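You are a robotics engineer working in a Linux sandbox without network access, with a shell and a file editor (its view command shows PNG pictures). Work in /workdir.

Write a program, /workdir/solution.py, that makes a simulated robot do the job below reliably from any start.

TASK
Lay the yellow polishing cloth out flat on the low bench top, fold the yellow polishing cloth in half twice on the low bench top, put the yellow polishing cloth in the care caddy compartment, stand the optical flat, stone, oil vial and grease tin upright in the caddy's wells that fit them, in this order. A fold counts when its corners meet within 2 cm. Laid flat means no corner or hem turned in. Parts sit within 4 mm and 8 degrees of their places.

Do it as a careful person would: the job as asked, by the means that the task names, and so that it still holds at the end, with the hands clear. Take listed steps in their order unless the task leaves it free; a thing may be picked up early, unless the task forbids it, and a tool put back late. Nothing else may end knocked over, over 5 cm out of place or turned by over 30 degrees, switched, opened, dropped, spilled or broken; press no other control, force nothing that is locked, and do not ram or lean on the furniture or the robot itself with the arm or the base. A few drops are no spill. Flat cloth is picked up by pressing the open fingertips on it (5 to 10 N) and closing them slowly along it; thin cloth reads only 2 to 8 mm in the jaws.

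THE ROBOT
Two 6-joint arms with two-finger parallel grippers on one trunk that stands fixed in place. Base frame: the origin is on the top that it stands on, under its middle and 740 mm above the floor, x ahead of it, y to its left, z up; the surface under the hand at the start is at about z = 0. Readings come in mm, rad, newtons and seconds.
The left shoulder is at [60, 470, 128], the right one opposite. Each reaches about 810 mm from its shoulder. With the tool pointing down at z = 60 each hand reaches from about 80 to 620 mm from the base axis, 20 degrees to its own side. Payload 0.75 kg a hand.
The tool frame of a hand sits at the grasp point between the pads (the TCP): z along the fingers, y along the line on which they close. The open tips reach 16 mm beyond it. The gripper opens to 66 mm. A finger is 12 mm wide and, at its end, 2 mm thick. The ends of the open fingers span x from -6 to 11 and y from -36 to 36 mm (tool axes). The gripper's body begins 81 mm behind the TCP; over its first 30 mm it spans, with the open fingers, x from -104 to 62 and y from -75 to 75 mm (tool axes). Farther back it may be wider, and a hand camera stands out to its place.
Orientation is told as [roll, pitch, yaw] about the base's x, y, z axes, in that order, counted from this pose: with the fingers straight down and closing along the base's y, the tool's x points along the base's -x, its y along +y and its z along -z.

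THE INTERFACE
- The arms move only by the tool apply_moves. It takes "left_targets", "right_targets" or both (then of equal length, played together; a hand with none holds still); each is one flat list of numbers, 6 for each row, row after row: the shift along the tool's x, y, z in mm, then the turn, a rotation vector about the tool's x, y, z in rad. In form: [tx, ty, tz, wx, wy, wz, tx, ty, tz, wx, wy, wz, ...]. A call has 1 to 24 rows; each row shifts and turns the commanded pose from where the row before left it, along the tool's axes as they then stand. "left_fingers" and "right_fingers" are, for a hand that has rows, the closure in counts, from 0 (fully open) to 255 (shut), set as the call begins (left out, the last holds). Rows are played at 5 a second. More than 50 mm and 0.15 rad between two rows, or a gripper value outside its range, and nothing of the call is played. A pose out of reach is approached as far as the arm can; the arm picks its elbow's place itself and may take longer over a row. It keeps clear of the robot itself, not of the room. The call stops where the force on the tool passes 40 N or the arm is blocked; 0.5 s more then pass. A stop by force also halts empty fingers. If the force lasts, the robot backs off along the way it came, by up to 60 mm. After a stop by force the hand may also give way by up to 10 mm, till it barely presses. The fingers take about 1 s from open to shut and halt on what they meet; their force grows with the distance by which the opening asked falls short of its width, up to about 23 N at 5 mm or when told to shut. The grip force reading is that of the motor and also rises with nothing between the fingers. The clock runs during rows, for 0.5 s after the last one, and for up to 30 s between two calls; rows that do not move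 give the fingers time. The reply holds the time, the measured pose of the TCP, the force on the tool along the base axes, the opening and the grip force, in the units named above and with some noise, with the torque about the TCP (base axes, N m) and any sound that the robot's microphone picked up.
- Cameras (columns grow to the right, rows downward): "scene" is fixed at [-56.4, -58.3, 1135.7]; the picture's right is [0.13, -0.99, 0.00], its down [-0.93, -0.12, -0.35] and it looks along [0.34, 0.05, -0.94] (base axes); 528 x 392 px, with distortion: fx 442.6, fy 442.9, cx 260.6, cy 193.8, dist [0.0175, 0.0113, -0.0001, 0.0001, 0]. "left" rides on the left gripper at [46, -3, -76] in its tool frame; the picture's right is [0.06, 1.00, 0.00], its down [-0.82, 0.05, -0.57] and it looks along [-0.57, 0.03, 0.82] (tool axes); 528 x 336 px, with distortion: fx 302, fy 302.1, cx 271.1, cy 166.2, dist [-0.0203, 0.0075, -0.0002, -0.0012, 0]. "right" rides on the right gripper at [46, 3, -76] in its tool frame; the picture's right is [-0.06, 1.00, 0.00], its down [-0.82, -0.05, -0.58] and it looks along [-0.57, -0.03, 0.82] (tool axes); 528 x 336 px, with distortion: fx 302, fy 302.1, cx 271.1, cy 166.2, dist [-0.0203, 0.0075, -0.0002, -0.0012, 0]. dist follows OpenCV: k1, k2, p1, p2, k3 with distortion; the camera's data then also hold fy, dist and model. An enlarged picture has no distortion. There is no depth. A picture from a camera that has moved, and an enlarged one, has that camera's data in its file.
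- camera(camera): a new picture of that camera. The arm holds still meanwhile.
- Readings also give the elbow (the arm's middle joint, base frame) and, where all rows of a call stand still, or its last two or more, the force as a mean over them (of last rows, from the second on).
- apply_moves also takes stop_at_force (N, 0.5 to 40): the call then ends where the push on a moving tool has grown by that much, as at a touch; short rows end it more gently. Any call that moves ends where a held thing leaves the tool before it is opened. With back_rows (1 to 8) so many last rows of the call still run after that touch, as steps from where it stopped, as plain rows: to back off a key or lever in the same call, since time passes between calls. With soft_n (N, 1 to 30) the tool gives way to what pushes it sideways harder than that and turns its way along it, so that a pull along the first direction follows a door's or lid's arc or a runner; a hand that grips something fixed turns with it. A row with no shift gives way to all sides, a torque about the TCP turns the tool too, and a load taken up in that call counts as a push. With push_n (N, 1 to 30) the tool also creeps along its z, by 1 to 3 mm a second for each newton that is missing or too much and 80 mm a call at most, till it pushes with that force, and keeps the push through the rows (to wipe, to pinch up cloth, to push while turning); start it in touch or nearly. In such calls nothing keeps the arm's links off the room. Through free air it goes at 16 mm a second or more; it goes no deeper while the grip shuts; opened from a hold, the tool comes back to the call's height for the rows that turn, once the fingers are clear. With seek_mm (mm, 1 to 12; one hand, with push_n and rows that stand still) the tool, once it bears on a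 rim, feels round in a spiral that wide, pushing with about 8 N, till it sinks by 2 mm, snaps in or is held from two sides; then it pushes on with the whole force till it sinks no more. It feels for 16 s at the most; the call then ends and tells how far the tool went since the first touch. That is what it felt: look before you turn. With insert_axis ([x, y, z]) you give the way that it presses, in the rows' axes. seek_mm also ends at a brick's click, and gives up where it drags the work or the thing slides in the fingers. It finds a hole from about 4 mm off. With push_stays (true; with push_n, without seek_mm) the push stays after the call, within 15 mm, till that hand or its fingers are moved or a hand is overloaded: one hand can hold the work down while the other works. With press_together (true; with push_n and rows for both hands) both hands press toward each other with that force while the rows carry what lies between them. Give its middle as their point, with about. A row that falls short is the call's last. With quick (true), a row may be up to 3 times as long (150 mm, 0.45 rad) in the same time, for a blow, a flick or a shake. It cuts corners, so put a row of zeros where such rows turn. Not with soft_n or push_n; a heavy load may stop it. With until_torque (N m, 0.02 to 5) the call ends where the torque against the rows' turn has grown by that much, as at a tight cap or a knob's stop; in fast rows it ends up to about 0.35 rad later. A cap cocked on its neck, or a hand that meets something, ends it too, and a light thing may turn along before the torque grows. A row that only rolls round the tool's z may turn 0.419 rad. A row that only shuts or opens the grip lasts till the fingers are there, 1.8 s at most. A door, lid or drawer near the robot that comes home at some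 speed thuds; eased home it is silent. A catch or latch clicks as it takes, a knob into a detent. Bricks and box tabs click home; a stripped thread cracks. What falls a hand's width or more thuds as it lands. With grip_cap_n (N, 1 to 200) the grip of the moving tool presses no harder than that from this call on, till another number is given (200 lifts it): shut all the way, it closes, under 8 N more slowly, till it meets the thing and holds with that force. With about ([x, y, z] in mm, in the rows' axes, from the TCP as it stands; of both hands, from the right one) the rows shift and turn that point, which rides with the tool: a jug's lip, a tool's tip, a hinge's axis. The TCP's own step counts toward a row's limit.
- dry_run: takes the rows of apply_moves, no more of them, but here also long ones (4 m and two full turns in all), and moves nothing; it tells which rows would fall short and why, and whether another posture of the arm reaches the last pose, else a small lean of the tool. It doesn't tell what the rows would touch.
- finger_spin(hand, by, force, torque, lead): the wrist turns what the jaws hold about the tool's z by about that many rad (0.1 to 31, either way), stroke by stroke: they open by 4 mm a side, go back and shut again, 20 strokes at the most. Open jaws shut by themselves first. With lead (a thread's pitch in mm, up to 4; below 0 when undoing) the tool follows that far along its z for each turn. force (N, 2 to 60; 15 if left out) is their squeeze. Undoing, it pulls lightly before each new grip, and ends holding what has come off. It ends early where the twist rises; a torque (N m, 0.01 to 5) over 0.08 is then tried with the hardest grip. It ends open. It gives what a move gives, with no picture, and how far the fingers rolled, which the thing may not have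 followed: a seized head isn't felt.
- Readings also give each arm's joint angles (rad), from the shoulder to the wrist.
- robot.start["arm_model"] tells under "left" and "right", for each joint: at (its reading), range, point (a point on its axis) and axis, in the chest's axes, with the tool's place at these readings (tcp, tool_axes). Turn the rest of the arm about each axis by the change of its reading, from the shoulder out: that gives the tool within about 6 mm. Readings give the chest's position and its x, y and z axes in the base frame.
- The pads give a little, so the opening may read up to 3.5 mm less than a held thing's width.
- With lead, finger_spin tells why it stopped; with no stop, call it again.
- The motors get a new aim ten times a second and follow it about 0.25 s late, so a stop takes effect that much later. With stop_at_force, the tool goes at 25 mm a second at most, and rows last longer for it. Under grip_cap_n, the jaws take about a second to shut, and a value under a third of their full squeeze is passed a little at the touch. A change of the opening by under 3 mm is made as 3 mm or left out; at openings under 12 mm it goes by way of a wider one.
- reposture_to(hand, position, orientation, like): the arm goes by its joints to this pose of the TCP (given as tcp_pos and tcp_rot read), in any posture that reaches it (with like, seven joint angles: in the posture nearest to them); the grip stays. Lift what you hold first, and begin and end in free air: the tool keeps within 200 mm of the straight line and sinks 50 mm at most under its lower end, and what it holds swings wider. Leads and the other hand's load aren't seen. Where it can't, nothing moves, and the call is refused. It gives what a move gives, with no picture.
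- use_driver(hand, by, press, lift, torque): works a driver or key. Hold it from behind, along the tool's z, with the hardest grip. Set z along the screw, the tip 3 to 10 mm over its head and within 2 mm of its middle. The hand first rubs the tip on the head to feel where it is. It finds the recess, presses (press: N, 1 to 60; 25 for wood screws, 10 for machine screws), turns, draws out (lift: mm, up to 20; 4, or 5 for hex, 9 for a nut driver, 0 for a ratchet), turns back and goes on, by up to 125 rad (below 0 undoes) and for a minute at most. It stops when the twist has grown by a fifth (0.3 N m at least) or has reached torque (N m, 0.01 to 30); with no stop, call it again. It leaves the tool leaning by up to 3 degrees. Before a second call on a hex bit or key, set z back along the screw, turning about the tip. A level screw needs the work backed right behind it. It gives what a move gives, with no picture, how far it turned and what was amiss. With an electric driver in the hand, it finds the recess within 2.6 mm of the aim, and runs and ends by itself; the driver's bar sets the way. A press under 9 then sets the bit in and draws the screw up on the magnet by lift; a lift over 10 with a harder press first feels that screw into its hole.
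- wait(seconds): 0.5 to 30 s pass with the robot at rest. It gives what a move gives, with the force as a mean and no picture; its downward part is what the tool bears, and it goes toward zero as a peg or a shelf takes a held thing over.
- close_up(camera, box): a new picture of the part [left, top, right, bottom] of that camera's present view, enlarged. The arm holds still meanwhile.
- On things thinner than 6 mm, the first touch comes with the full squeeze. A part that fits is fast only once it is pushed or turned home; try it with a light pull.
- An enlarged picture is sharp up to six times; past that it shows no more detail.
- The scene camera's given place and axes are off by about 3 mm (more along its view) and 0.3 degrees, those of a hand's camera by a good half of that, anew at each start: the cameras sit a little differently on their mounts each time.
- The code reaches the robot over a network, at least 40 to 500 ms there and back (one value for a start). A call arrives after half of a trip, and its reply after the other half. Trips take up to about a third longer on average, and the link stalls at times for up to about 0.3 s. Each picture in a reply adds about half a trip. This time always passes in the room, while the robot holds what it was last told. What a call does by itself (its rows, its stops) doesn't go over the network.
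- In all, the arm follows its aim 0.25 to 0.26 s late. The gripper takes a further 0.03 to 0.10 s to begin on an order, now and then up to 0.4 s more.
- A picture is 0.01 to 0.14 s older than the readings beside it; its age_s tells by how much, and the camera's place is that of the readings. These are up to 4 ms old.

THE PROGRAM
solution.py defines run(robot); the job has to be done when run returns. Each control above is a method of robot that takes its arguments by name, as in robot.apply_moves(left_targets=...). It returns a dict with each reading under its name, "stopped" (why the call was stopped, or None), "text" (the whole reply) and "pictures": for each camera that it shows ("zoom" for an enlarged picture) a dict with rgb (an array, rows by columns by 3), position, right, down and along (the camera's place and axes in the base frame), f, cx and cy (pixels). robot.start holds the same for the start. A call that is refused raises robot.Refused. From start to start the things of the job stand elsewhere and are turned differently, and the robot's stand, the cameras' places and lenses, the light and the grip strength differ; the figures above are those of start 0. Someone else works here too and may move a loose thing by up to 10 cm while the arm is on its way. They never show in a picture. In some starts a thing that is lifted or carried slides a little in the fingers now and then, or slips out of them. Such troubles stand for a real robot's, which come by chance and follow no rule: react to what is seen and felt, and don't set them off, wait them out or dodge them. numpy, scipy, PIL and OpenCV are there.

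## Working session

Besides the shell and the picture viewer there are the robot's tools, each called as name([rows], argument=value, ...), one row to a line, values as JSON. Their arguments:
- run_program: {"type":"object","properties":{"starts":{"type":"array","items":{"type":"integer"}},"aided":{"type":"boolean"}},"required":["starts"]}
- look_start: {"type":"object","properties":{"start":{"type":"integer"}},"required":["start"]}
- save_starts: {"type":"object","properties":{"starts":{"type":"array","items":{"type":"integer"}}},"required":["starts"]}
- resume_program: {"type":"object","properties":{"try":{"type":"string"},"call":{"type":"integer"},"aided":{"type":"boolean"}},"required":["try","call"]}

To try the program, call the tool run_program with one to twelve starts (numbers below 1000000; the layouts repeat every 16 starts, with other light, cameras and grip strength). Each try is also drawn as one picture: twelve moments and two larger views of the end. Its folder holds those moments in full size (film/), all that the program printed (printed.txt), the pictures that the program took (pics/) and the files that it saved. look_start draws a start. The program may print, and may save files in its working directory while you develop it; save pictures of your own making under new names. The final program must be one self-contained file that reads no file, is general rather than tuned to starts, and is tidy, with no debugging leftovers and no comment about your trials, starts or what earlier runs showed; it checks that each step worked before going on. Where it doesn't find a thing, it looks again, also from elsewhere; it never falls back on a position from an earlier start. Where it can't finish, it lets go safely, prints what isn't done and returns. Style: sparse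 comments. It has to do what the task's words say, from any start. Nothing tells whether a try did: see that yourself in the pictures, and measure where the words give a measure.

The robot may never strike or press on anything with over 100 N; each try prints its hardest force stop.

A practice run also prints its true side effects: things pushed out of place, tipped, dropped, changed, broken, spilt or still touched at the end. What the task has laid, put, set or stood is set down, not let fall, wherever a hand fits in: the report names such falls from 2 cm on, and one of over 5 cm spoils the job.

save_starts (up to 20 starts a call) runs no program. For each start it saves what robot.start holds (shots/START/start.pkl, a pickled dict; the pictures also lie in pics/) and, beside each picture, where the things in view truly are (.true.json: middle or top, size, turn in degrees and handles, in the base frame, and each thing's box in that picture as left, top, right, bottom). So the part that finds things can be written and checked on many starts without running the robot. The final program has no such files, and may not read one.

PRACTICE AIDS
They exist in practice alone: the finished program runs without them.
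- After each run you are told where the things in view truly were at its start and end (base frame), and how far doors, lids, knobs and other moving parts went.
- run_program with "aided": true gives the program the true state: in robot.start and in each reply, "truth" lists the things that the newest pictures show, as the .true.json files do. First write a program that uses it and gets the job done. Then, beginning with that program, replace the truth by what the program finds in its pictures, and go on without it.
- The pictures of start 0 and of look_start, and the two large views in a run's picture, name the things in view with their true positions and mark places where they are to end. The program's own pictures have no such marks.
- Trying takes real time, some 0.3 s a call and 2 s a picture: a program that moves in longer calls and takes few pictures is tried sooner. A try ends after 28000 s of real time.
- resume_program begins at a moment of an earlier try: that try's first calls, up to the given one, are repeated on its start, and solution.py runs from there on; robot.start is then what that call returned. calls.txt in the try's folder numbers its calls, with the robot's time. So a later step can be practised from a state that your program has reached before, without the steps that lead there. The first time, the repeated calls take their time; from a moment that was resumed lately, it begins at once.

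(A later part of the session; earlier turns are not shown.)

```bash
cd /workdir && ls && cat runs/059_start8/log.txt | cut -c1-220 | head -80 && wc -l src/*.py
```

```text
build.py
dev
exp
pics
runs
shots
solution.py
src
start0
(0, 0, 7, 7) [375.7 -32.1]
    over tip [ 0.8 -0.6  9.2] tilt mm 0.4 F [-0.1  0.2  1.9] tq [-12.   4.   1.] w 47.6 t 174.0
    push tip [2.1 0.8 0.4] tilt mm 0.8 F [ 0.5  0.5 12. ] tq [-29.   8.  -4.] w 47.9 t 176.1
time_s: 176.1
left_tcp_pos: [204.0, 713.8, 253.2]
left_tcp_rot: [0.01, 0.056, 1.051]
left_wrist_force: [1.5, 2.0, -0.2]
left_mean force: [1.17, 2.08, 0.24]
left_torque: [0.01, -0.06, -0.01]
left_grip_width: 35.3
left_grip_force: 0.1
left_joint angles: [-1.03, -0.213, 0.0, 1.719, -0.01, 1.691, 0.019]
    shut tip [1.9 1.  0.2] tilt mm 0.8 F [ 0.8 -0.4  8.7] tq [ 1.  1. -3.] w 3.1 t 183.1
(0, 0, 18, 7) [375.3 -36.5]
    over tip [-0.   0.   8.1] tilt mm 0.0 F [1.1 1.1 2.4] tq [-16.  10.   1.] w 47.6 t 209.5
    push tip [1.3 1.3 0.1] tilt mm 0.5 F [3.7 4.1 9.1] tq [-30.  11.  -2.] w 47.2 t 213.8
    shut tip [ 2.1  0.4 -0. ] tilt mm 0.4 F [-2.2 -1.7  9.5] tq [-6. -2.  3.] w 3.1 t 220.7
(0.9, 0, 7, 7) [374.6 -39.6]
    over tip [-2.6  0.5  5.4] tilt mm -0.1 F [-3.2 -5.   1.3] tq [11. -8. -2.] w 47.6 t 246.1
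    push tip [-0.2  3.9  0. ] tilt mm -0.1 F [ 3.5  3.  14.5] tq [-20.   7.  -1.] w 47.6 t 248.2
    shut tip [-0.5  4.5  0. ] tilt mm -0.1 F [3.8 4.8 8.7] tq [-7.  8.  0.] w 2.8 t 255.2
(0, 0, 7, 12) [378.6 -41.4]
    over tip [ 0.5 -0.6  7.6] tilt mm -0.0 F [0.3 1.1 1.8] tq [-12.   4.   3.] w 48.3 t 280.6
    push tip [2.  2.  0.3] tilt mm 0.9 F [-0.2 -0.9 13.4] tq [-37.   5.  -3.] w 47.6 t 282.7
    shut tip [ 3.4  0.8 -0. ] tilt mm 0.8 F [-1.1 -2.  13.4] tq [1. 7. 1.] w 2.4 t 289.7
(0.9, 0.35, 7, 7) [381.1 -48.9]
    over tip [ 1.6 -1.4  6.9] tilt mm -0.2 F [-1.  -1.4  1.8] tq [ 2. -5.  4.] w 47.9 t 315.5
    push tip [3.4 1.4 2.3] tilt mm -0.2 F [-2.8 -4.8  8.3] tq [-22.   5.  -5.] w 47.9 t 317.6
    shut tip [5.5 3.3 2.5] tilt mm -0.2 F [-1.5 -4.2  9.7] tq [-14.  10.  -4.] w 2.4 t 324.6
(-0.6, 0, 18, 9) [383.3 -47.7]
    over tip [0.2 0.9 7.9] tilt mm 0.3 F [0.7 0.2 1.7] tq [-9. 12. -4.] w 47.6 t 349.7
    push tip [0.9 2.2 0.3] tilt mm 0.7 F [ 1.7  2.1 11. ] tq [-32.  30.  -5.] w 47.9 t 354.0
    shut tip [1.8 2.6 0.1] tilt mm 1.0 F [ 0.3 -0.6 11.3] tq [3. 3. 0.] w 3.1 t 361.0
  285 src/00_base.py
  271 src/10_rig.py
  281 src/20_see.py
  219 src/25_parts.py
  188 src/30_job.py
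  332 src/40_cloth.py
 1576 total
```

```bash
cd /workdir && cat src/00_base.py src/10_rig.py
```

```text
import copy
import itertools
import math

import cv2
import numpy as np
from scipy import ndimage, optimize
from scipy.spatial.transform import Rotation

HANDS = ("left", "right")
UP = np.array([0.0, 0.0, 1.0])
DOWN_AXES = np.diag([-1.0, 1.0, -1.0])
FULL_OPEN = 66.0
FINGER_END = np.array([2.5, 0.0, 16.0])


class Failed(Exception):
    pass


def other(hand):
    return HANDS[1 - HANDS.index(hand)]


# ---------------------------------------------------------------- geometry

def vec(*a):
    return np.array(a, float)


def norm(v):
    return float(np.linalg.norm(v))


def unit(v):
    return np.asarray(v, float) / max(norm(v), 1e-9)


def at(p, z):
    return vec(p[0], p[1], z)


def heading(a):
    return vec(math.cos(a), math.sin(a), 0.0)


def bearing(v):
    return math.atan2(v[1], v[0])


def wrap(a, period=2 * math.pi):
    return (a + period / 2) % period - period / 2


def turn(v):
    return cv2.Rodrigues(np.asarray(v, float))[0]


def turn_of(R):
    return Rotation.from_matrix(R).as_rotvec()


def pose(p, R):
    T = np.eye(4)
    T[:3, :3], T[:3, 3] = R, p
    return T


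def inv(T):
    return pose(-T[:3, :3].T @ T[:3, 3], T[:3, :3].T)


def apply(T, P):
    return np.asarray(P, float) @ T[:3, :3].T + T[:3, 3]


def shifted(T, d):
    return pose(T[:3, 3] + d, T[:3, :3])


def pointing_down(yaw=0.0, lean=(0.0, 0.0)):
    """Tool axes turned by yaw, the fingers then leaning toward the level vector lean (rad)."""
    return turn([lean[1], -lean[0], 0.0]) @ turn([0.0, 0.0, yaw]) @ DOWN_AXES


def between(A, B, s):
    w = turn_of(A[:3, :3].T @ B[:3, :3])
    return pose(A[:3, 3] + s * (B[:3, 3] - A[:3, 3]), A[:3, :3] @ turn(s * w))


# ---------------------------------------------------------------- cameras

class View:
    hidden = None

    def __init__(self, pic):
        self.rgb = np.ascontiguousarray(pic["rgb"])
        self.h, self.w = self.rgb.shape[:2]
        self.K = np.array([[pic["f"], 0, pic["cx"]], [0, pic.get("fy", pic["f"]), pic["cy"]], [0, 0, 1.0]])
        if pic.get("dist") is not None:
            self.rgb = cv2.undistort(self.rgb, self.K, np.asarray(pic["dist"], float))
        u, _, v = np.linalg.svd(np.column_stack([pic["right"], pic["down"], pic["along"]]))
        self.T = pose(pic["position"], u @ v)

    @property
    def eye(self):
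        return self.T[:3, 3]

    def scale(self, P):
        """Pixels to the millimetre at this point."""
        return self.K[0, 0] / max((P - self.eye) @ self.T[:3, 2], 30.0)

    def shows(self, uv):
        inside = ((uv > 3) & (uv < [self.w - 4, self.h - 4])).all(1)
        if self.hidden is not None:
            inside[inside] = ~self.hidden[uv[inside, 1].astype(int), uv[inside, 0].astype(int)]
        return inside

    def project(self, P):
        c = (np.asarray(P, float) - self.eye) @ self.T[:3, :3]
        return (c / np.maximum(c[..., 2:], 1e-3) @ self.K.T)[..., :2]

    def rays(self, uv):
        uv = np.asarray(uv, float)
        return np.concatenate([uv, np.ones(uv.shape[:-1] + (1,))], -1) @ np.linalg.inv(self.K).T @ self.T[:3, :3].T

    def on_level(self, uv, z=0.0):
        d = self.rays(uv)
        return self.eye + d * ((z - self.eye[2]) / np.minimum(d[..., 2:], -1e-3))

    def homography(self, z=0.0):
        R = self.T[:3, :3].T
        return self.K @ np.column_stack([R[:, 0], R[:, 1], R @ (z * UP - self.eye)])


class Grid:
    """A top view: rows run along x, columns along y."""

    def __init__(self, lo, hi, cell=1.0):
        self.lo, self.cell = np.array(lo[:2], float), cell
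        self.shape = tuple(int(n) for n in np.ceil((np.array(hi[:2]) - self.lo) / cell))
        self.A = np.array([[0, cell, self.lo[0]], [cell, 0, self.lo[1]], [0, 0, 1.0]])

    def to_world(self, cr):
        return np.asarray(cr, float)[..., ::-1] * self.cell + self.lo

    def to_cell(self, P):
        return ((np.asarray(P, float)[..., :2] - self.lo) / self.cell)[..., ::-1]

    def points(self):
        return self.to_world(np.stack(np.meshgrid(np.arange(self.shape[1]), np.arange(self.shape[0])), -1))

    def warp(self, view, image, z=0.0):
        return cv2.warpPerspective(image, view.homography(z) @ self.A, self.shape[::-1],
                                   flags=cv2.INTER_LINEAR | cv2.WARP_INVERSE_MAP)

    def sample(self, image, P, outside=0.0):
        cr = self.to_cell(P)
        return ndimage.map_coordinates(image, [cr[..., 1], cr[..., 0]], order=1, cval=outside, output=float)

    def fill(self, polygon, image=None):
        image = np.zeros(self.shape, np.uint8) if image is None else image
        return cv2.fillPoly(image, [np.round(self.to_cell(polygon) * 8).astype(np.int32)], 1, shift=3)


def disc(radius):
    n = 2 * int(round(radius)) + 1
    return cv2.getStructuringElement(cv2.MORPH_ELLIPSE, (n, n))


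class Speckles:
    """The bench top's grain as the scene camera sees it; a hand camera finds its place on it."""

    def __init__(self, views, grid):
        self.grid = grid
        self.map, self.known = np.zeros(grid.shape, np.float32), np.zeros(grid.shape, bool)
        for view in views:
            grain, ok = self.grain(view, grid, view.rgb)
            self.map[ok] = grain[ok]
            self.known |= ok

    @staticmethod
    def grain(view, grid, rgb):
        top = grid.warp(view, rgb).astype(np.float32)
        grey = top.mean(2) + 1
        if not (grey > 5).any():
            return np.zeros(grid.shape, np.float32), np.zeros(grid.shape, bool)
        ok = (grey > 0.55 * np.percentile(grey[grey > 5], 85)) & (np.ptp(top, axis=2) < 0.3 * grey)
        d = np.dstack([grid.points() - view.eye[:2], np.full(grid.shape, -view.eye[2])])
        ok &= (d @ view.T[:3, 2] > 10) & ((d * d).sum(2) < 2.2 * view.eye[2] * view.K[0, 0])
        ok = cv2.erode(ok.astype(np.uint8), np.ones((13, 13), np.uint8)) > 0
        level = np.log(grey)
        fine = cv2.GaussianBlur(level, (0, 0), 0.9) - cv2.GaussianBlur(level, (0, 0), 2.5)
        return np.clip(fine, -0.06, 0.06) * ok, ok

    def matches(self, view, reach, half=18):
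        """Rows of (x, y as the view places a patch; x, y where it lies on the map)."""
        c = self.grid.to_cell(view.on_level([view.w / 2, view.h / 4]))[::-1].round().astype(int)
        lo, hi = np.maximum(c - 260, 0), np.minimum(c + 260, self.grid.shape)
        if (hi - lo).min() < 2 * (half + reach) + 2:
            return np.zeros((0, 4))
        part = np.s_[lo[0]:hi[0], lo[1]:hi[1]]
        grid = Grid(self.grid.lo + lo, self.grid.lo + hi - 0.5)
        grain, ok = self.grain(view, grid, cv2.GaussianBlur(view.rgb, (0, 0), 0.8))
        ground, span = self.map[part], half + reach
        cover = cv2.blur((ok & self.known[part]).astype(np.float32), (2 * half, 2 * half))
        found = []
        for r, c in np.argwhere(cover[span:-span:12, span:-span:12] > 0.6) * 12 + span:
            s = cv2.matchTemplate(ground[r - span:r + span, c - span:c + span],
                                  grain[r - half:r + half, c - half:c + half], cv2.TM_CCOEFF_NORMED)
            _, best, _, (j, i) = cv2.minMaxLoc(s)
            if best > 0.45 and 0 < i < 2 * reach and 0 < j < 2 * reach:
                peak = lambda a, b: 0.5 * (a - b) / (a - 2 * best + b - 1e-9)
                move = vec(j - reach + peak(s[i, j - 1], s[i, j + 1]), i - reach + peak(s[i - 1, j], s[i + 1, j]))
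                found.append([*grid.to_world([c, r]), *grid.to_world(move + [c, r])])
        return np.array(found).reshape(-1, 4)


# ---------------------------------------------------------------- arms

class Arm:
    """Kinematics, and a fitted model of where the hand truly is when it reads a pose."""
    JOINTS = [0, 1, 3, 4, 5, 6]
    SPREAD = np.r_[0.01, 0.01, 0.01, 0.04, 0.04, 0.04, [3.0] * 3, [0.005] * 3, [1.5] * 3, [0.004] * 3]

    def __init__(self, model, chest):
        pick = lambda key: np.array([model[key][j] for j in self.JOINTS], float)
        q, points = pick("at"), pick("point") + chest
        self.limits, self.side, self.shoulder = pick("range"), pick("axis")[0][2], points[1]
        upper = points[2] - self.shoulder
        self.upper, self.fore = norm(upper), norm(points[4] - points[2])
        self.hand = norm(model["tcp"] + chest - points[4])
        self.crook = math.atan2(upper @ heading(self.side * q[0]), upper[2]) - q[1]
        self.fit, self.doubt = np.zeros(len(self.SPREAD)), np.eye(len(self.SPREAD))

    def inverse(self, T):
        """Joint angles (elbow up, wrist bent down), and their axes and places."""
        wrist = T[:3, 3] - self.hand * T[:3, 2]
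        w = wrist - self.shoulder
        d = np.clip(norm(w), 60.0, self.upper + self.fore - 0.01)
        swing = bearing(w)
        lift = math.atan2(math.hypot(w[0], w[1]), w[2])
        lift -= math.acos((self.upper ** 2 + d * d - self.fore ** 2) / (2 * self.upper * d))
        bend = math.pi - math.acos((self.upper ** 2 + self.fore ** 2 - d * d) / (2 * self.upper * self.fore))
        F = turn([0, 0, swing]) @ turn([0, lift + bend, 0])
        M = F.T @ T[:3, :3]
        roll, twist = math.atan2(M[1, 2], M[0, 2]), math.atan2(M[2, 1], -M[2, 0])
        pitch = math.acos(max(-1.0, min(1.0, M[2, 2])))
        q = vec(self.side * swing, lift - self.crook, bend + self.crook, self.side * roll, pitch, self.side * twist)
        axes = np.array([UP, F[:, 1], F[:, 1], F[:, 2], F @ heading(roll + math.pi / 2), T[:3, 2]])
        return q, axes, np.array([self.shoulder, self.shoulder, wrist - self.fore * F[:, 2], wrist, wrist, wrist])

    def margin(self, T):
        """How far (rad) a pose is from joint ends, a stretched elbow, a straight wrist and the trunk."""
        q = self.inverse(T)[0]
        ends = min(np.min(q - self.limits[:, 0]), np.min(self.limits[:, 1] - q))
        inward = -np.sign(self.shoulder[1]) * self.side * q[0]
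        return float(min(ends - 0.05, q[2] - self.crook - 0.35, q[4] - 0.2, 2.0 - abs(q[3]), 1.9 + inward, 3 * (1.28 - inward)))

    def sensitivity(self, T):
        _, axes, points = self.inverse(T)
        p, R, E, O = T[:3, 3], T[:3, :3], np.eye(3), np.zeros((3, 3))
        return np.block([[np.cross(axes, p - points).T, E, np.cross(E, p).T, R, O], [axes.T, O, E, O, R]]) * self.SPREAD

    def true(self, T, sign=1.0):
        e = sign * self.sensitivity(T) @ self.fit
        return pose(T[:3, 3] + e[:3], turn(e[3:]) @ T[:3, :3])

    def read(self, T):
        guess = self.true(T, -1.0)
        return guess @ inv(self.true(guess)) @ T

    def learn(self, T, error, spread):
        J = self.sensitivity(T)
        S = J @ self.doubt @ J.T + spread + np.diag([0.5 ** 2] * 3 + [0.002 ** 2] * 3)
        miss = error - J @ self.fit
        if miss @ np.linalg.solve(S, miss) > 60:
            return False
        gain = self.doubt @ J.T @ np.linalg.inv(S)
        self.fit, self.doubt = self.fit + gain @ miss, self.doubt - gain @ J @ self.doubt
        return True

    def uncertainty(self, T):
        J = self.sensitivity(T)[:3]
        return math.sqrt(np.trace(J @ self.doubt @ J.T))


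# ---------------------------------------------------------------- motion and looking

FELL_SHORT = "fell short"


class Rig:
    def __init__(self, robot):
        self.robot = robot
        self.state = dict(robot.start)
        chest = np.array(self.state["chest position"], float)
        self.arm = {h: Arm(robot.start["arm_model"][h], chest) for h in HANDS}
        self.white = None
        self.scene = self.picture("scene")
        self.speckles = None
        self.mount_error = {h: np.zeros(3) for h in HANDS}

    def call(self, name, **args):
        reply = getattr(self.robot, name)(**args)
        self.state.update({k: v for k, v in reply.items() if k != "pictures"})
        return reply

    def reading(self, hand):
        R = Rotation.from_euler("xyz", self.state[hand + "_tcp_rot"]).as_matrix() @ DOWN_AXES
        return pose(self.state[hand + "_tcp_pos"], R)

    def where(self, hand):
        return self.arm[hand].true(self.reading(hand))

    def width(self, hand):
        return self.state[hand + "_grip_width"]

    def force(self, hand):
        return np.array(self.state[hand + "_wrist_force"], float)

    def picture(self, camera):
        view = View(self.call("camera", camera=camera)["pictures"][camera])
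        view.white = self.white if camera == "scene" and self.white is not None else white_of(view)
        return view

    def close_up(self, box):
        view = View(self.call("close_up", camera="scene", box=[int(round(b)) for b in box])["pictures"]["zoom"])
        view.white = self.scene.white
        return view

    def zoom(self, points):
        """A close-up of the scene camera that holds these points."""
        uv = self.scene.project(points)
        size = vec(self.scene.w, self.scene.h)
        half = size / 2 * np.clip((np.ptp(uv, axis=0) / size).max() + 0.01, 1 / 6, 1.0)
        mid = np.clip((uv.min(0) + uv.max(0)) / 2, half, size - half)
        return self.close_up([*(mid - half), *(mid + half)])

    def tiles(self, lo, hi, span=330.0):
        """Close-ups that cover this part of the bench, each about span mm wide."""
        size = vec(self.scene.w, self.scene.h)
        uv = self.scene.project(np.dstack([Grid(lo, np.add(hi, 20), 20).points()] * 2)[..., :3] * [1, 1, 0]).reshape(-1, 2)
        uv = uv[((uv > 0) & (uv < size)).all(1)]
        mid = at(np.add(lo, hi) / 2, 0)
        box = size * np.clip(span * self.scene.K[0, 0] / norm(mid - self.scene.eye) / size[0], 1 / 6, 1.0)
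        counts = np.maximum(1, np.ceil((np.ptp(uv, axis=0) - 0.1 * box) / (0.9 * box))).astype(int)
        slack = np.minimum(np.ptp(uv, axis=0) - box, 0) / 2
        starts = [np.linspace(uv[:, k].min() + slack[k], uv[:, k].max() - box[k] - slack[k], counts[k]) for k in (0, 1)]
        views = []
        for corner in ((u, v) for v in starts[1] for u in starts[0]):
            corner = np.clip(corner, 0, size - box)
            if ((uv > corner + 0.08 * box) & (uv < corner + 0.92 * box)).all(1).any():
                views.append(self.close_up([*corner, *(corner + box)]))
        return views

    def sight_fingers(self, hand):
        """Finds how the hand's camera truly sits, from where it sees the fingers' edges."""
        view = self.picture(hand)
        view.T = inv(self.reading(hand)) @ view.T
        P, D, half = [], [], self.width(hand) / 2 + 0.65
        for s in (-1, 1):
            rim = np.array([[14.1, half + 14.1, -14], [7.8, half + 2.1, 16], [7.8, half, 16],
                            [-2.1, half, 16], [-9.6, half + 1.2, -14]]) * [1, s, 1]
            for a, b in (rim[0:2], rim[2:4], rim[3:5]):
                marks = np.linspace(0.12, 0.88, 12)
                P += [a + (b - a) * t for t in marks]
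                D += [s * unit(b - a)] * len(marks)
        P, D = np.array(P), np.array(D)
        x, share = fit_edges([view], lambda x, _: (P + x, D, np.tile(np.eye(3), (len(P), 1, 1))),
                             [0, 0, 0], [2, 2, 2], (5, 3, 1.5, 1), darker=True)
        if share > 0.7:
            self.mount_error[hand] = x
        return share > 0.7

    def look(self, hand, learn=True):
        """A picture of the hand's camera, placed where it truly is."""
        view = self.picture(hand)
        T, arm = self.reading(hand), self.arm[hand]
        view.mount = shifted(inv(T) @ view.T, -self.mount_error[hand])
        view.T = view.mount
        view.hidden = fingers_in(view, self.width(hand))
        view.T = arm.true(T) @ view.mount
        view.fixed = bool(learn) and self.speckles is not None and self.locate(view, T, arm)
        view.T = arm.true(T) @ view.mount
        return view

    def locate(self, view, T, arm):
        x = arm.sensitivity(T) @ arm.fit
        for reach in (32, 8, 3) if arm.uncertainty(T) > 2.5 else (10, 3):
            m = self.speckles.matches(view, reach)
            if len(m) >= 12 and reach > 8:
                agree = cv2.estimateAffine2D(m[:, :2].copy(), m[:, 2:].copy(), ransacReprojThreshold=2.0)[1]
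                m = m[agree.ravel() > 0]
            if len(m) < 12:
                return False
            uv = view.project(np.c_[m[:, :2], np.zeros(len(m))])

            def misses(x):
                view.T = pose(T[:3, 3] + x[:3], turn(x[3:]) @ T[:3, :3]) @ view.mount
                return np.r_[((view.on_level(uv)[:, :2] - m[:, 2:]) / 0.4).ravel(), x[:3] / 15, x[3:] / 0.1]

            fit = optimize.least_squares(misses, x, loss="soft_l1", x_scale=[1, 1, 1, 0.01, 0.01, 0.01])
            x = fit.x
            misses(x)
        return len(m) >= 25 and arm.learn(T, x, 2 * np.linalg.inv(fit.jac.T @ fit.jac))

    def play(self, paths, fingers=None, **options):
        """Plays equally long lists of poses, one row each; returns why it stopped, if it did."""
        rows = {}
        for hand, path in paths.items():
            last, rows[hand] = self.reading(hand), []
            for T in path:
                if T is not None and self.arm[hand].margin(T) < -0.15:
                    raise Failed("the %s hand cannot reach %s" % (hand, T[:3, 3].round()))
                T = last if T is None else self.arm[hand].read(T)
                D = inv(last) @ T
                rows[hand].append([*D[:3, 3], *turn_of(D[:3, :3])])
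                last = T
        for i in range(0, len(next(iter(rows.values()))), 24):
            args = {h + "_targets": [round(float(x), 5) for r in rows[h][i:i + 24] for x in r] for h in rows}
            for hand, opening in (fingers or {}).items():
                args[hand + "_fingers"] = int(np.clip(round(255 * (1 - opening / FULL_OPEN)), 0, 255))
            stopped = self.call("apply_moves", **args, **options)["stopped"]
            if stopped:
                return stopped
            for hand, path in paths.items():
                T = path[min(i + 23, len(path) - 1)]
                if T is not None and not options and norm(T[:3, 3] - self.where(hand)[:3, 3]) > 35:
                    return FELL_SHORT
        return None

    def follow(self, ways, step=40.0, twist=0.13, fingers=None, **options):
        """Moves through way points (equally many for each hand) at up to step mm a row."""
        last = {h: self.where(h) for h in ways}
        paths = {h: [] for h in ways}
        for goals in zip(*ways.values()):
            goals = dict(zip(ways, goals))
            gaps = [inv(last[h]) @ goals[h] for h in ways]
            n = max(1, *(math.ceil(max(norm(D[:3, 3]) / step, norm(turn_of(D[:3, :3])) / twist)) for D in gaps))
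            for h in ways:
                paths[h] += [between(last[h], goals[h], (i + 1) / n) for i in range(n)]
            last = goals
        return self.play(paths, fingers, **options)

    def lower(self, goals, heights, **options):
        """Comes down on the goals in stages, aiming anew each time, as the joints lag."""
        for z in heights:
            stopped = self.follow({h: [shifted(T, z * UP)] for h, T in goals.items()}, 13.0, **options)
            if stopped:
                return stopped
        return None

    def grip(self, openings, rows=5, **options):
        return self.play({h: [None] * rows for h in openings}, openings, **options)

    def swing(self, hand, A, B, count=12):
        """Way points from A to B that turn about the shoulder and keep the wrist within its range."""
        arm = self.arm[hand]
        c = at(arm.shoulder, 0)
        spin = lambda angle: pose(c - turn([0, 0, angle]) @ c, turn([0, 0, angle]))
        ends = []
        for T in (A, B):
            angle = bearing(T[:3, 3] - arm.hand * T[:3, 2] - c)
            roll = arm.side * arm.inverse(T)[0][5]
            ends.append((angle, roll, spin(-angle) @ T @ pose(0, turn([0, 0, -roll]))))
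        (a, r, A0), (b, s, B0) = ends
        return [spin(a + (b - a) * t) @ between(A0, B0, t) @ pose(0, turn([0, 0, r + (s - r) * t]))
                for t in np.linspace(0, 1, count + 1)[1:]]

    def within_reach(self, hand, T):
        """The pose, drawn toward the shoulder if it lies too far out."""
        arm = self.arm[hand]
        w = T[:3, 3] - arm.hand * T[:3, 2] - arm.shoulder
        most = (arm.upper + arm.fore) * math.cos(0.19)
        if norm(w) <= most:
            return T
        flat = math.hypot(w[0], w[1])
        return shifted(T, at(w, 0) * (math.sqrt(max(most ** 2 - w[2] ** 2, 1.0)) / flat - 1))

    def route(self, goals, height):
        """Way points up to the height, across, and down to the goals; two hands keep a gap while they turn."""
        ends = [{h: self.where(h) for h in HANDS}, {**{h: self.where(h) for h in HANDS}, **goals}]
        ways = {}
        for hand, B in goals.items():
            high = []
            for end in ends:
                gap = at(end[hand][:3, 3] - end[other(hand)][:3, 3], 0)
                aside = unit(gap) * np.clip((300 - norm(gap)) / 2, 0, 70) * (len(goals) > 1)
                high.append(shifted(end[hand], aside + UP * max(0.0, height - end[hand][2, 3])))
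            A = ends[0][hand]
            far = norm((B - A)[:2, 3]) + 300 * norm(turn_of(A[:3, :3].T @ B[:3, :3])) > 15
            way = [shifted(A, UP * (high[0] - A)[2, 3]), high[0]] + self.swing(hand, *high, count=6) if far else [A] * 8
            way.append(shifted(B, UP * (way[-1] - B)[2, 3] * far))
            ways[hand] = [self.within_reach(hand, T) for T in way] + [B]
        return ways

    def travel(self, goals, height=150.0, step=44.0, fingers=None):
        for _ in range(3):
            ways = self.route(goals, height)
            stopped = (self.follow({h: way[:-2] for h, way in ways.items()}, step, fingers=fingers)
                       or self.follow({h: way[-2:] for h, way in ways.items()}, step))
            if not stopped and all(norm(B[:3, 3] - self.where(h)[:3, 3]) < 25 for h, B in goals.items()):
                return
            log("travel", stopped, {h: (B[:3, 3], self.where(h)[:3, 3]) for h, B in goals.items()})
            height += 30
        raise Failed("a hand did not get to its place")

    def park(self, *hands):
        goals = {}
        for hand in hands or HANDS:
            arm = self.arm[hand]
            out = -1.05 * arm.side
            goals[hand] = pose(at(arm.shoulder + 290 * heading(out), 250), pointing_down(out))
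        goals = {h: T for h, T in goals.items() if norm(T[:3, 3] - self.where(h)[:3, 3]) > 30}
        if goals:
            self.travel(goals, 200.0)


def fingers_in(view, opening):
    """Where the fingers hide the view of a hand's camera, which is placed in the tool's frame."""
    hidden = np.zeros((view.h, view.w), np.uint8)
    for s in (-1, 1):
        finger = [[x + np.sign(x) * 0.24 * d, s * (opening / 2 + t * (2.5 + 0.42 * d)), FINGER_END[2] - d]
                  for d in (0, 68) for x in (-2.5, 8.0) for t in (0, 1)]
        cv2.fillConvexPoly(hidden, cv2.convexHull(view.project(finger).round().astype(np.int32)), 1)
    return cv2.dilate(hidden, disc(4)) > 0


def tip_pose(tip, R):
    return pose(tip - R @ FINGER_END, R)


def tip_of(T):
    return apply(T, FINGER_END)


def leaning(yaw, lean):
    """Tool axes whose closing line stays level while the fingers lean toward the yaw."""
    return pointing_down(yaw, heading(yaw)[:2] * lean)


def stretch_to(arm, tip, R, most=575.0):
    """The pose with its fingertips at tip, leaning as far as the arm's reach demands."""
    forward = heading(np.sign(arm.shoulder[1]) * (math.pi / 2 - 1.23))
    for _ in range(70):
        T = tip_pose(tip, R)
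        w = T[:3, 3] - arm.hand * T[:3, 2] - arm.shoulder
        if w @ forward < 0:
            way = -forward
        elif norm(w) > most or (w[2] > 250 and arm.inverse(T)[0][4] > 2.0):
            way = unit(at(w, 0))
        else:
            break
        R = turn(np.cross(way, UP) * 0.025) @ R
    return T
```

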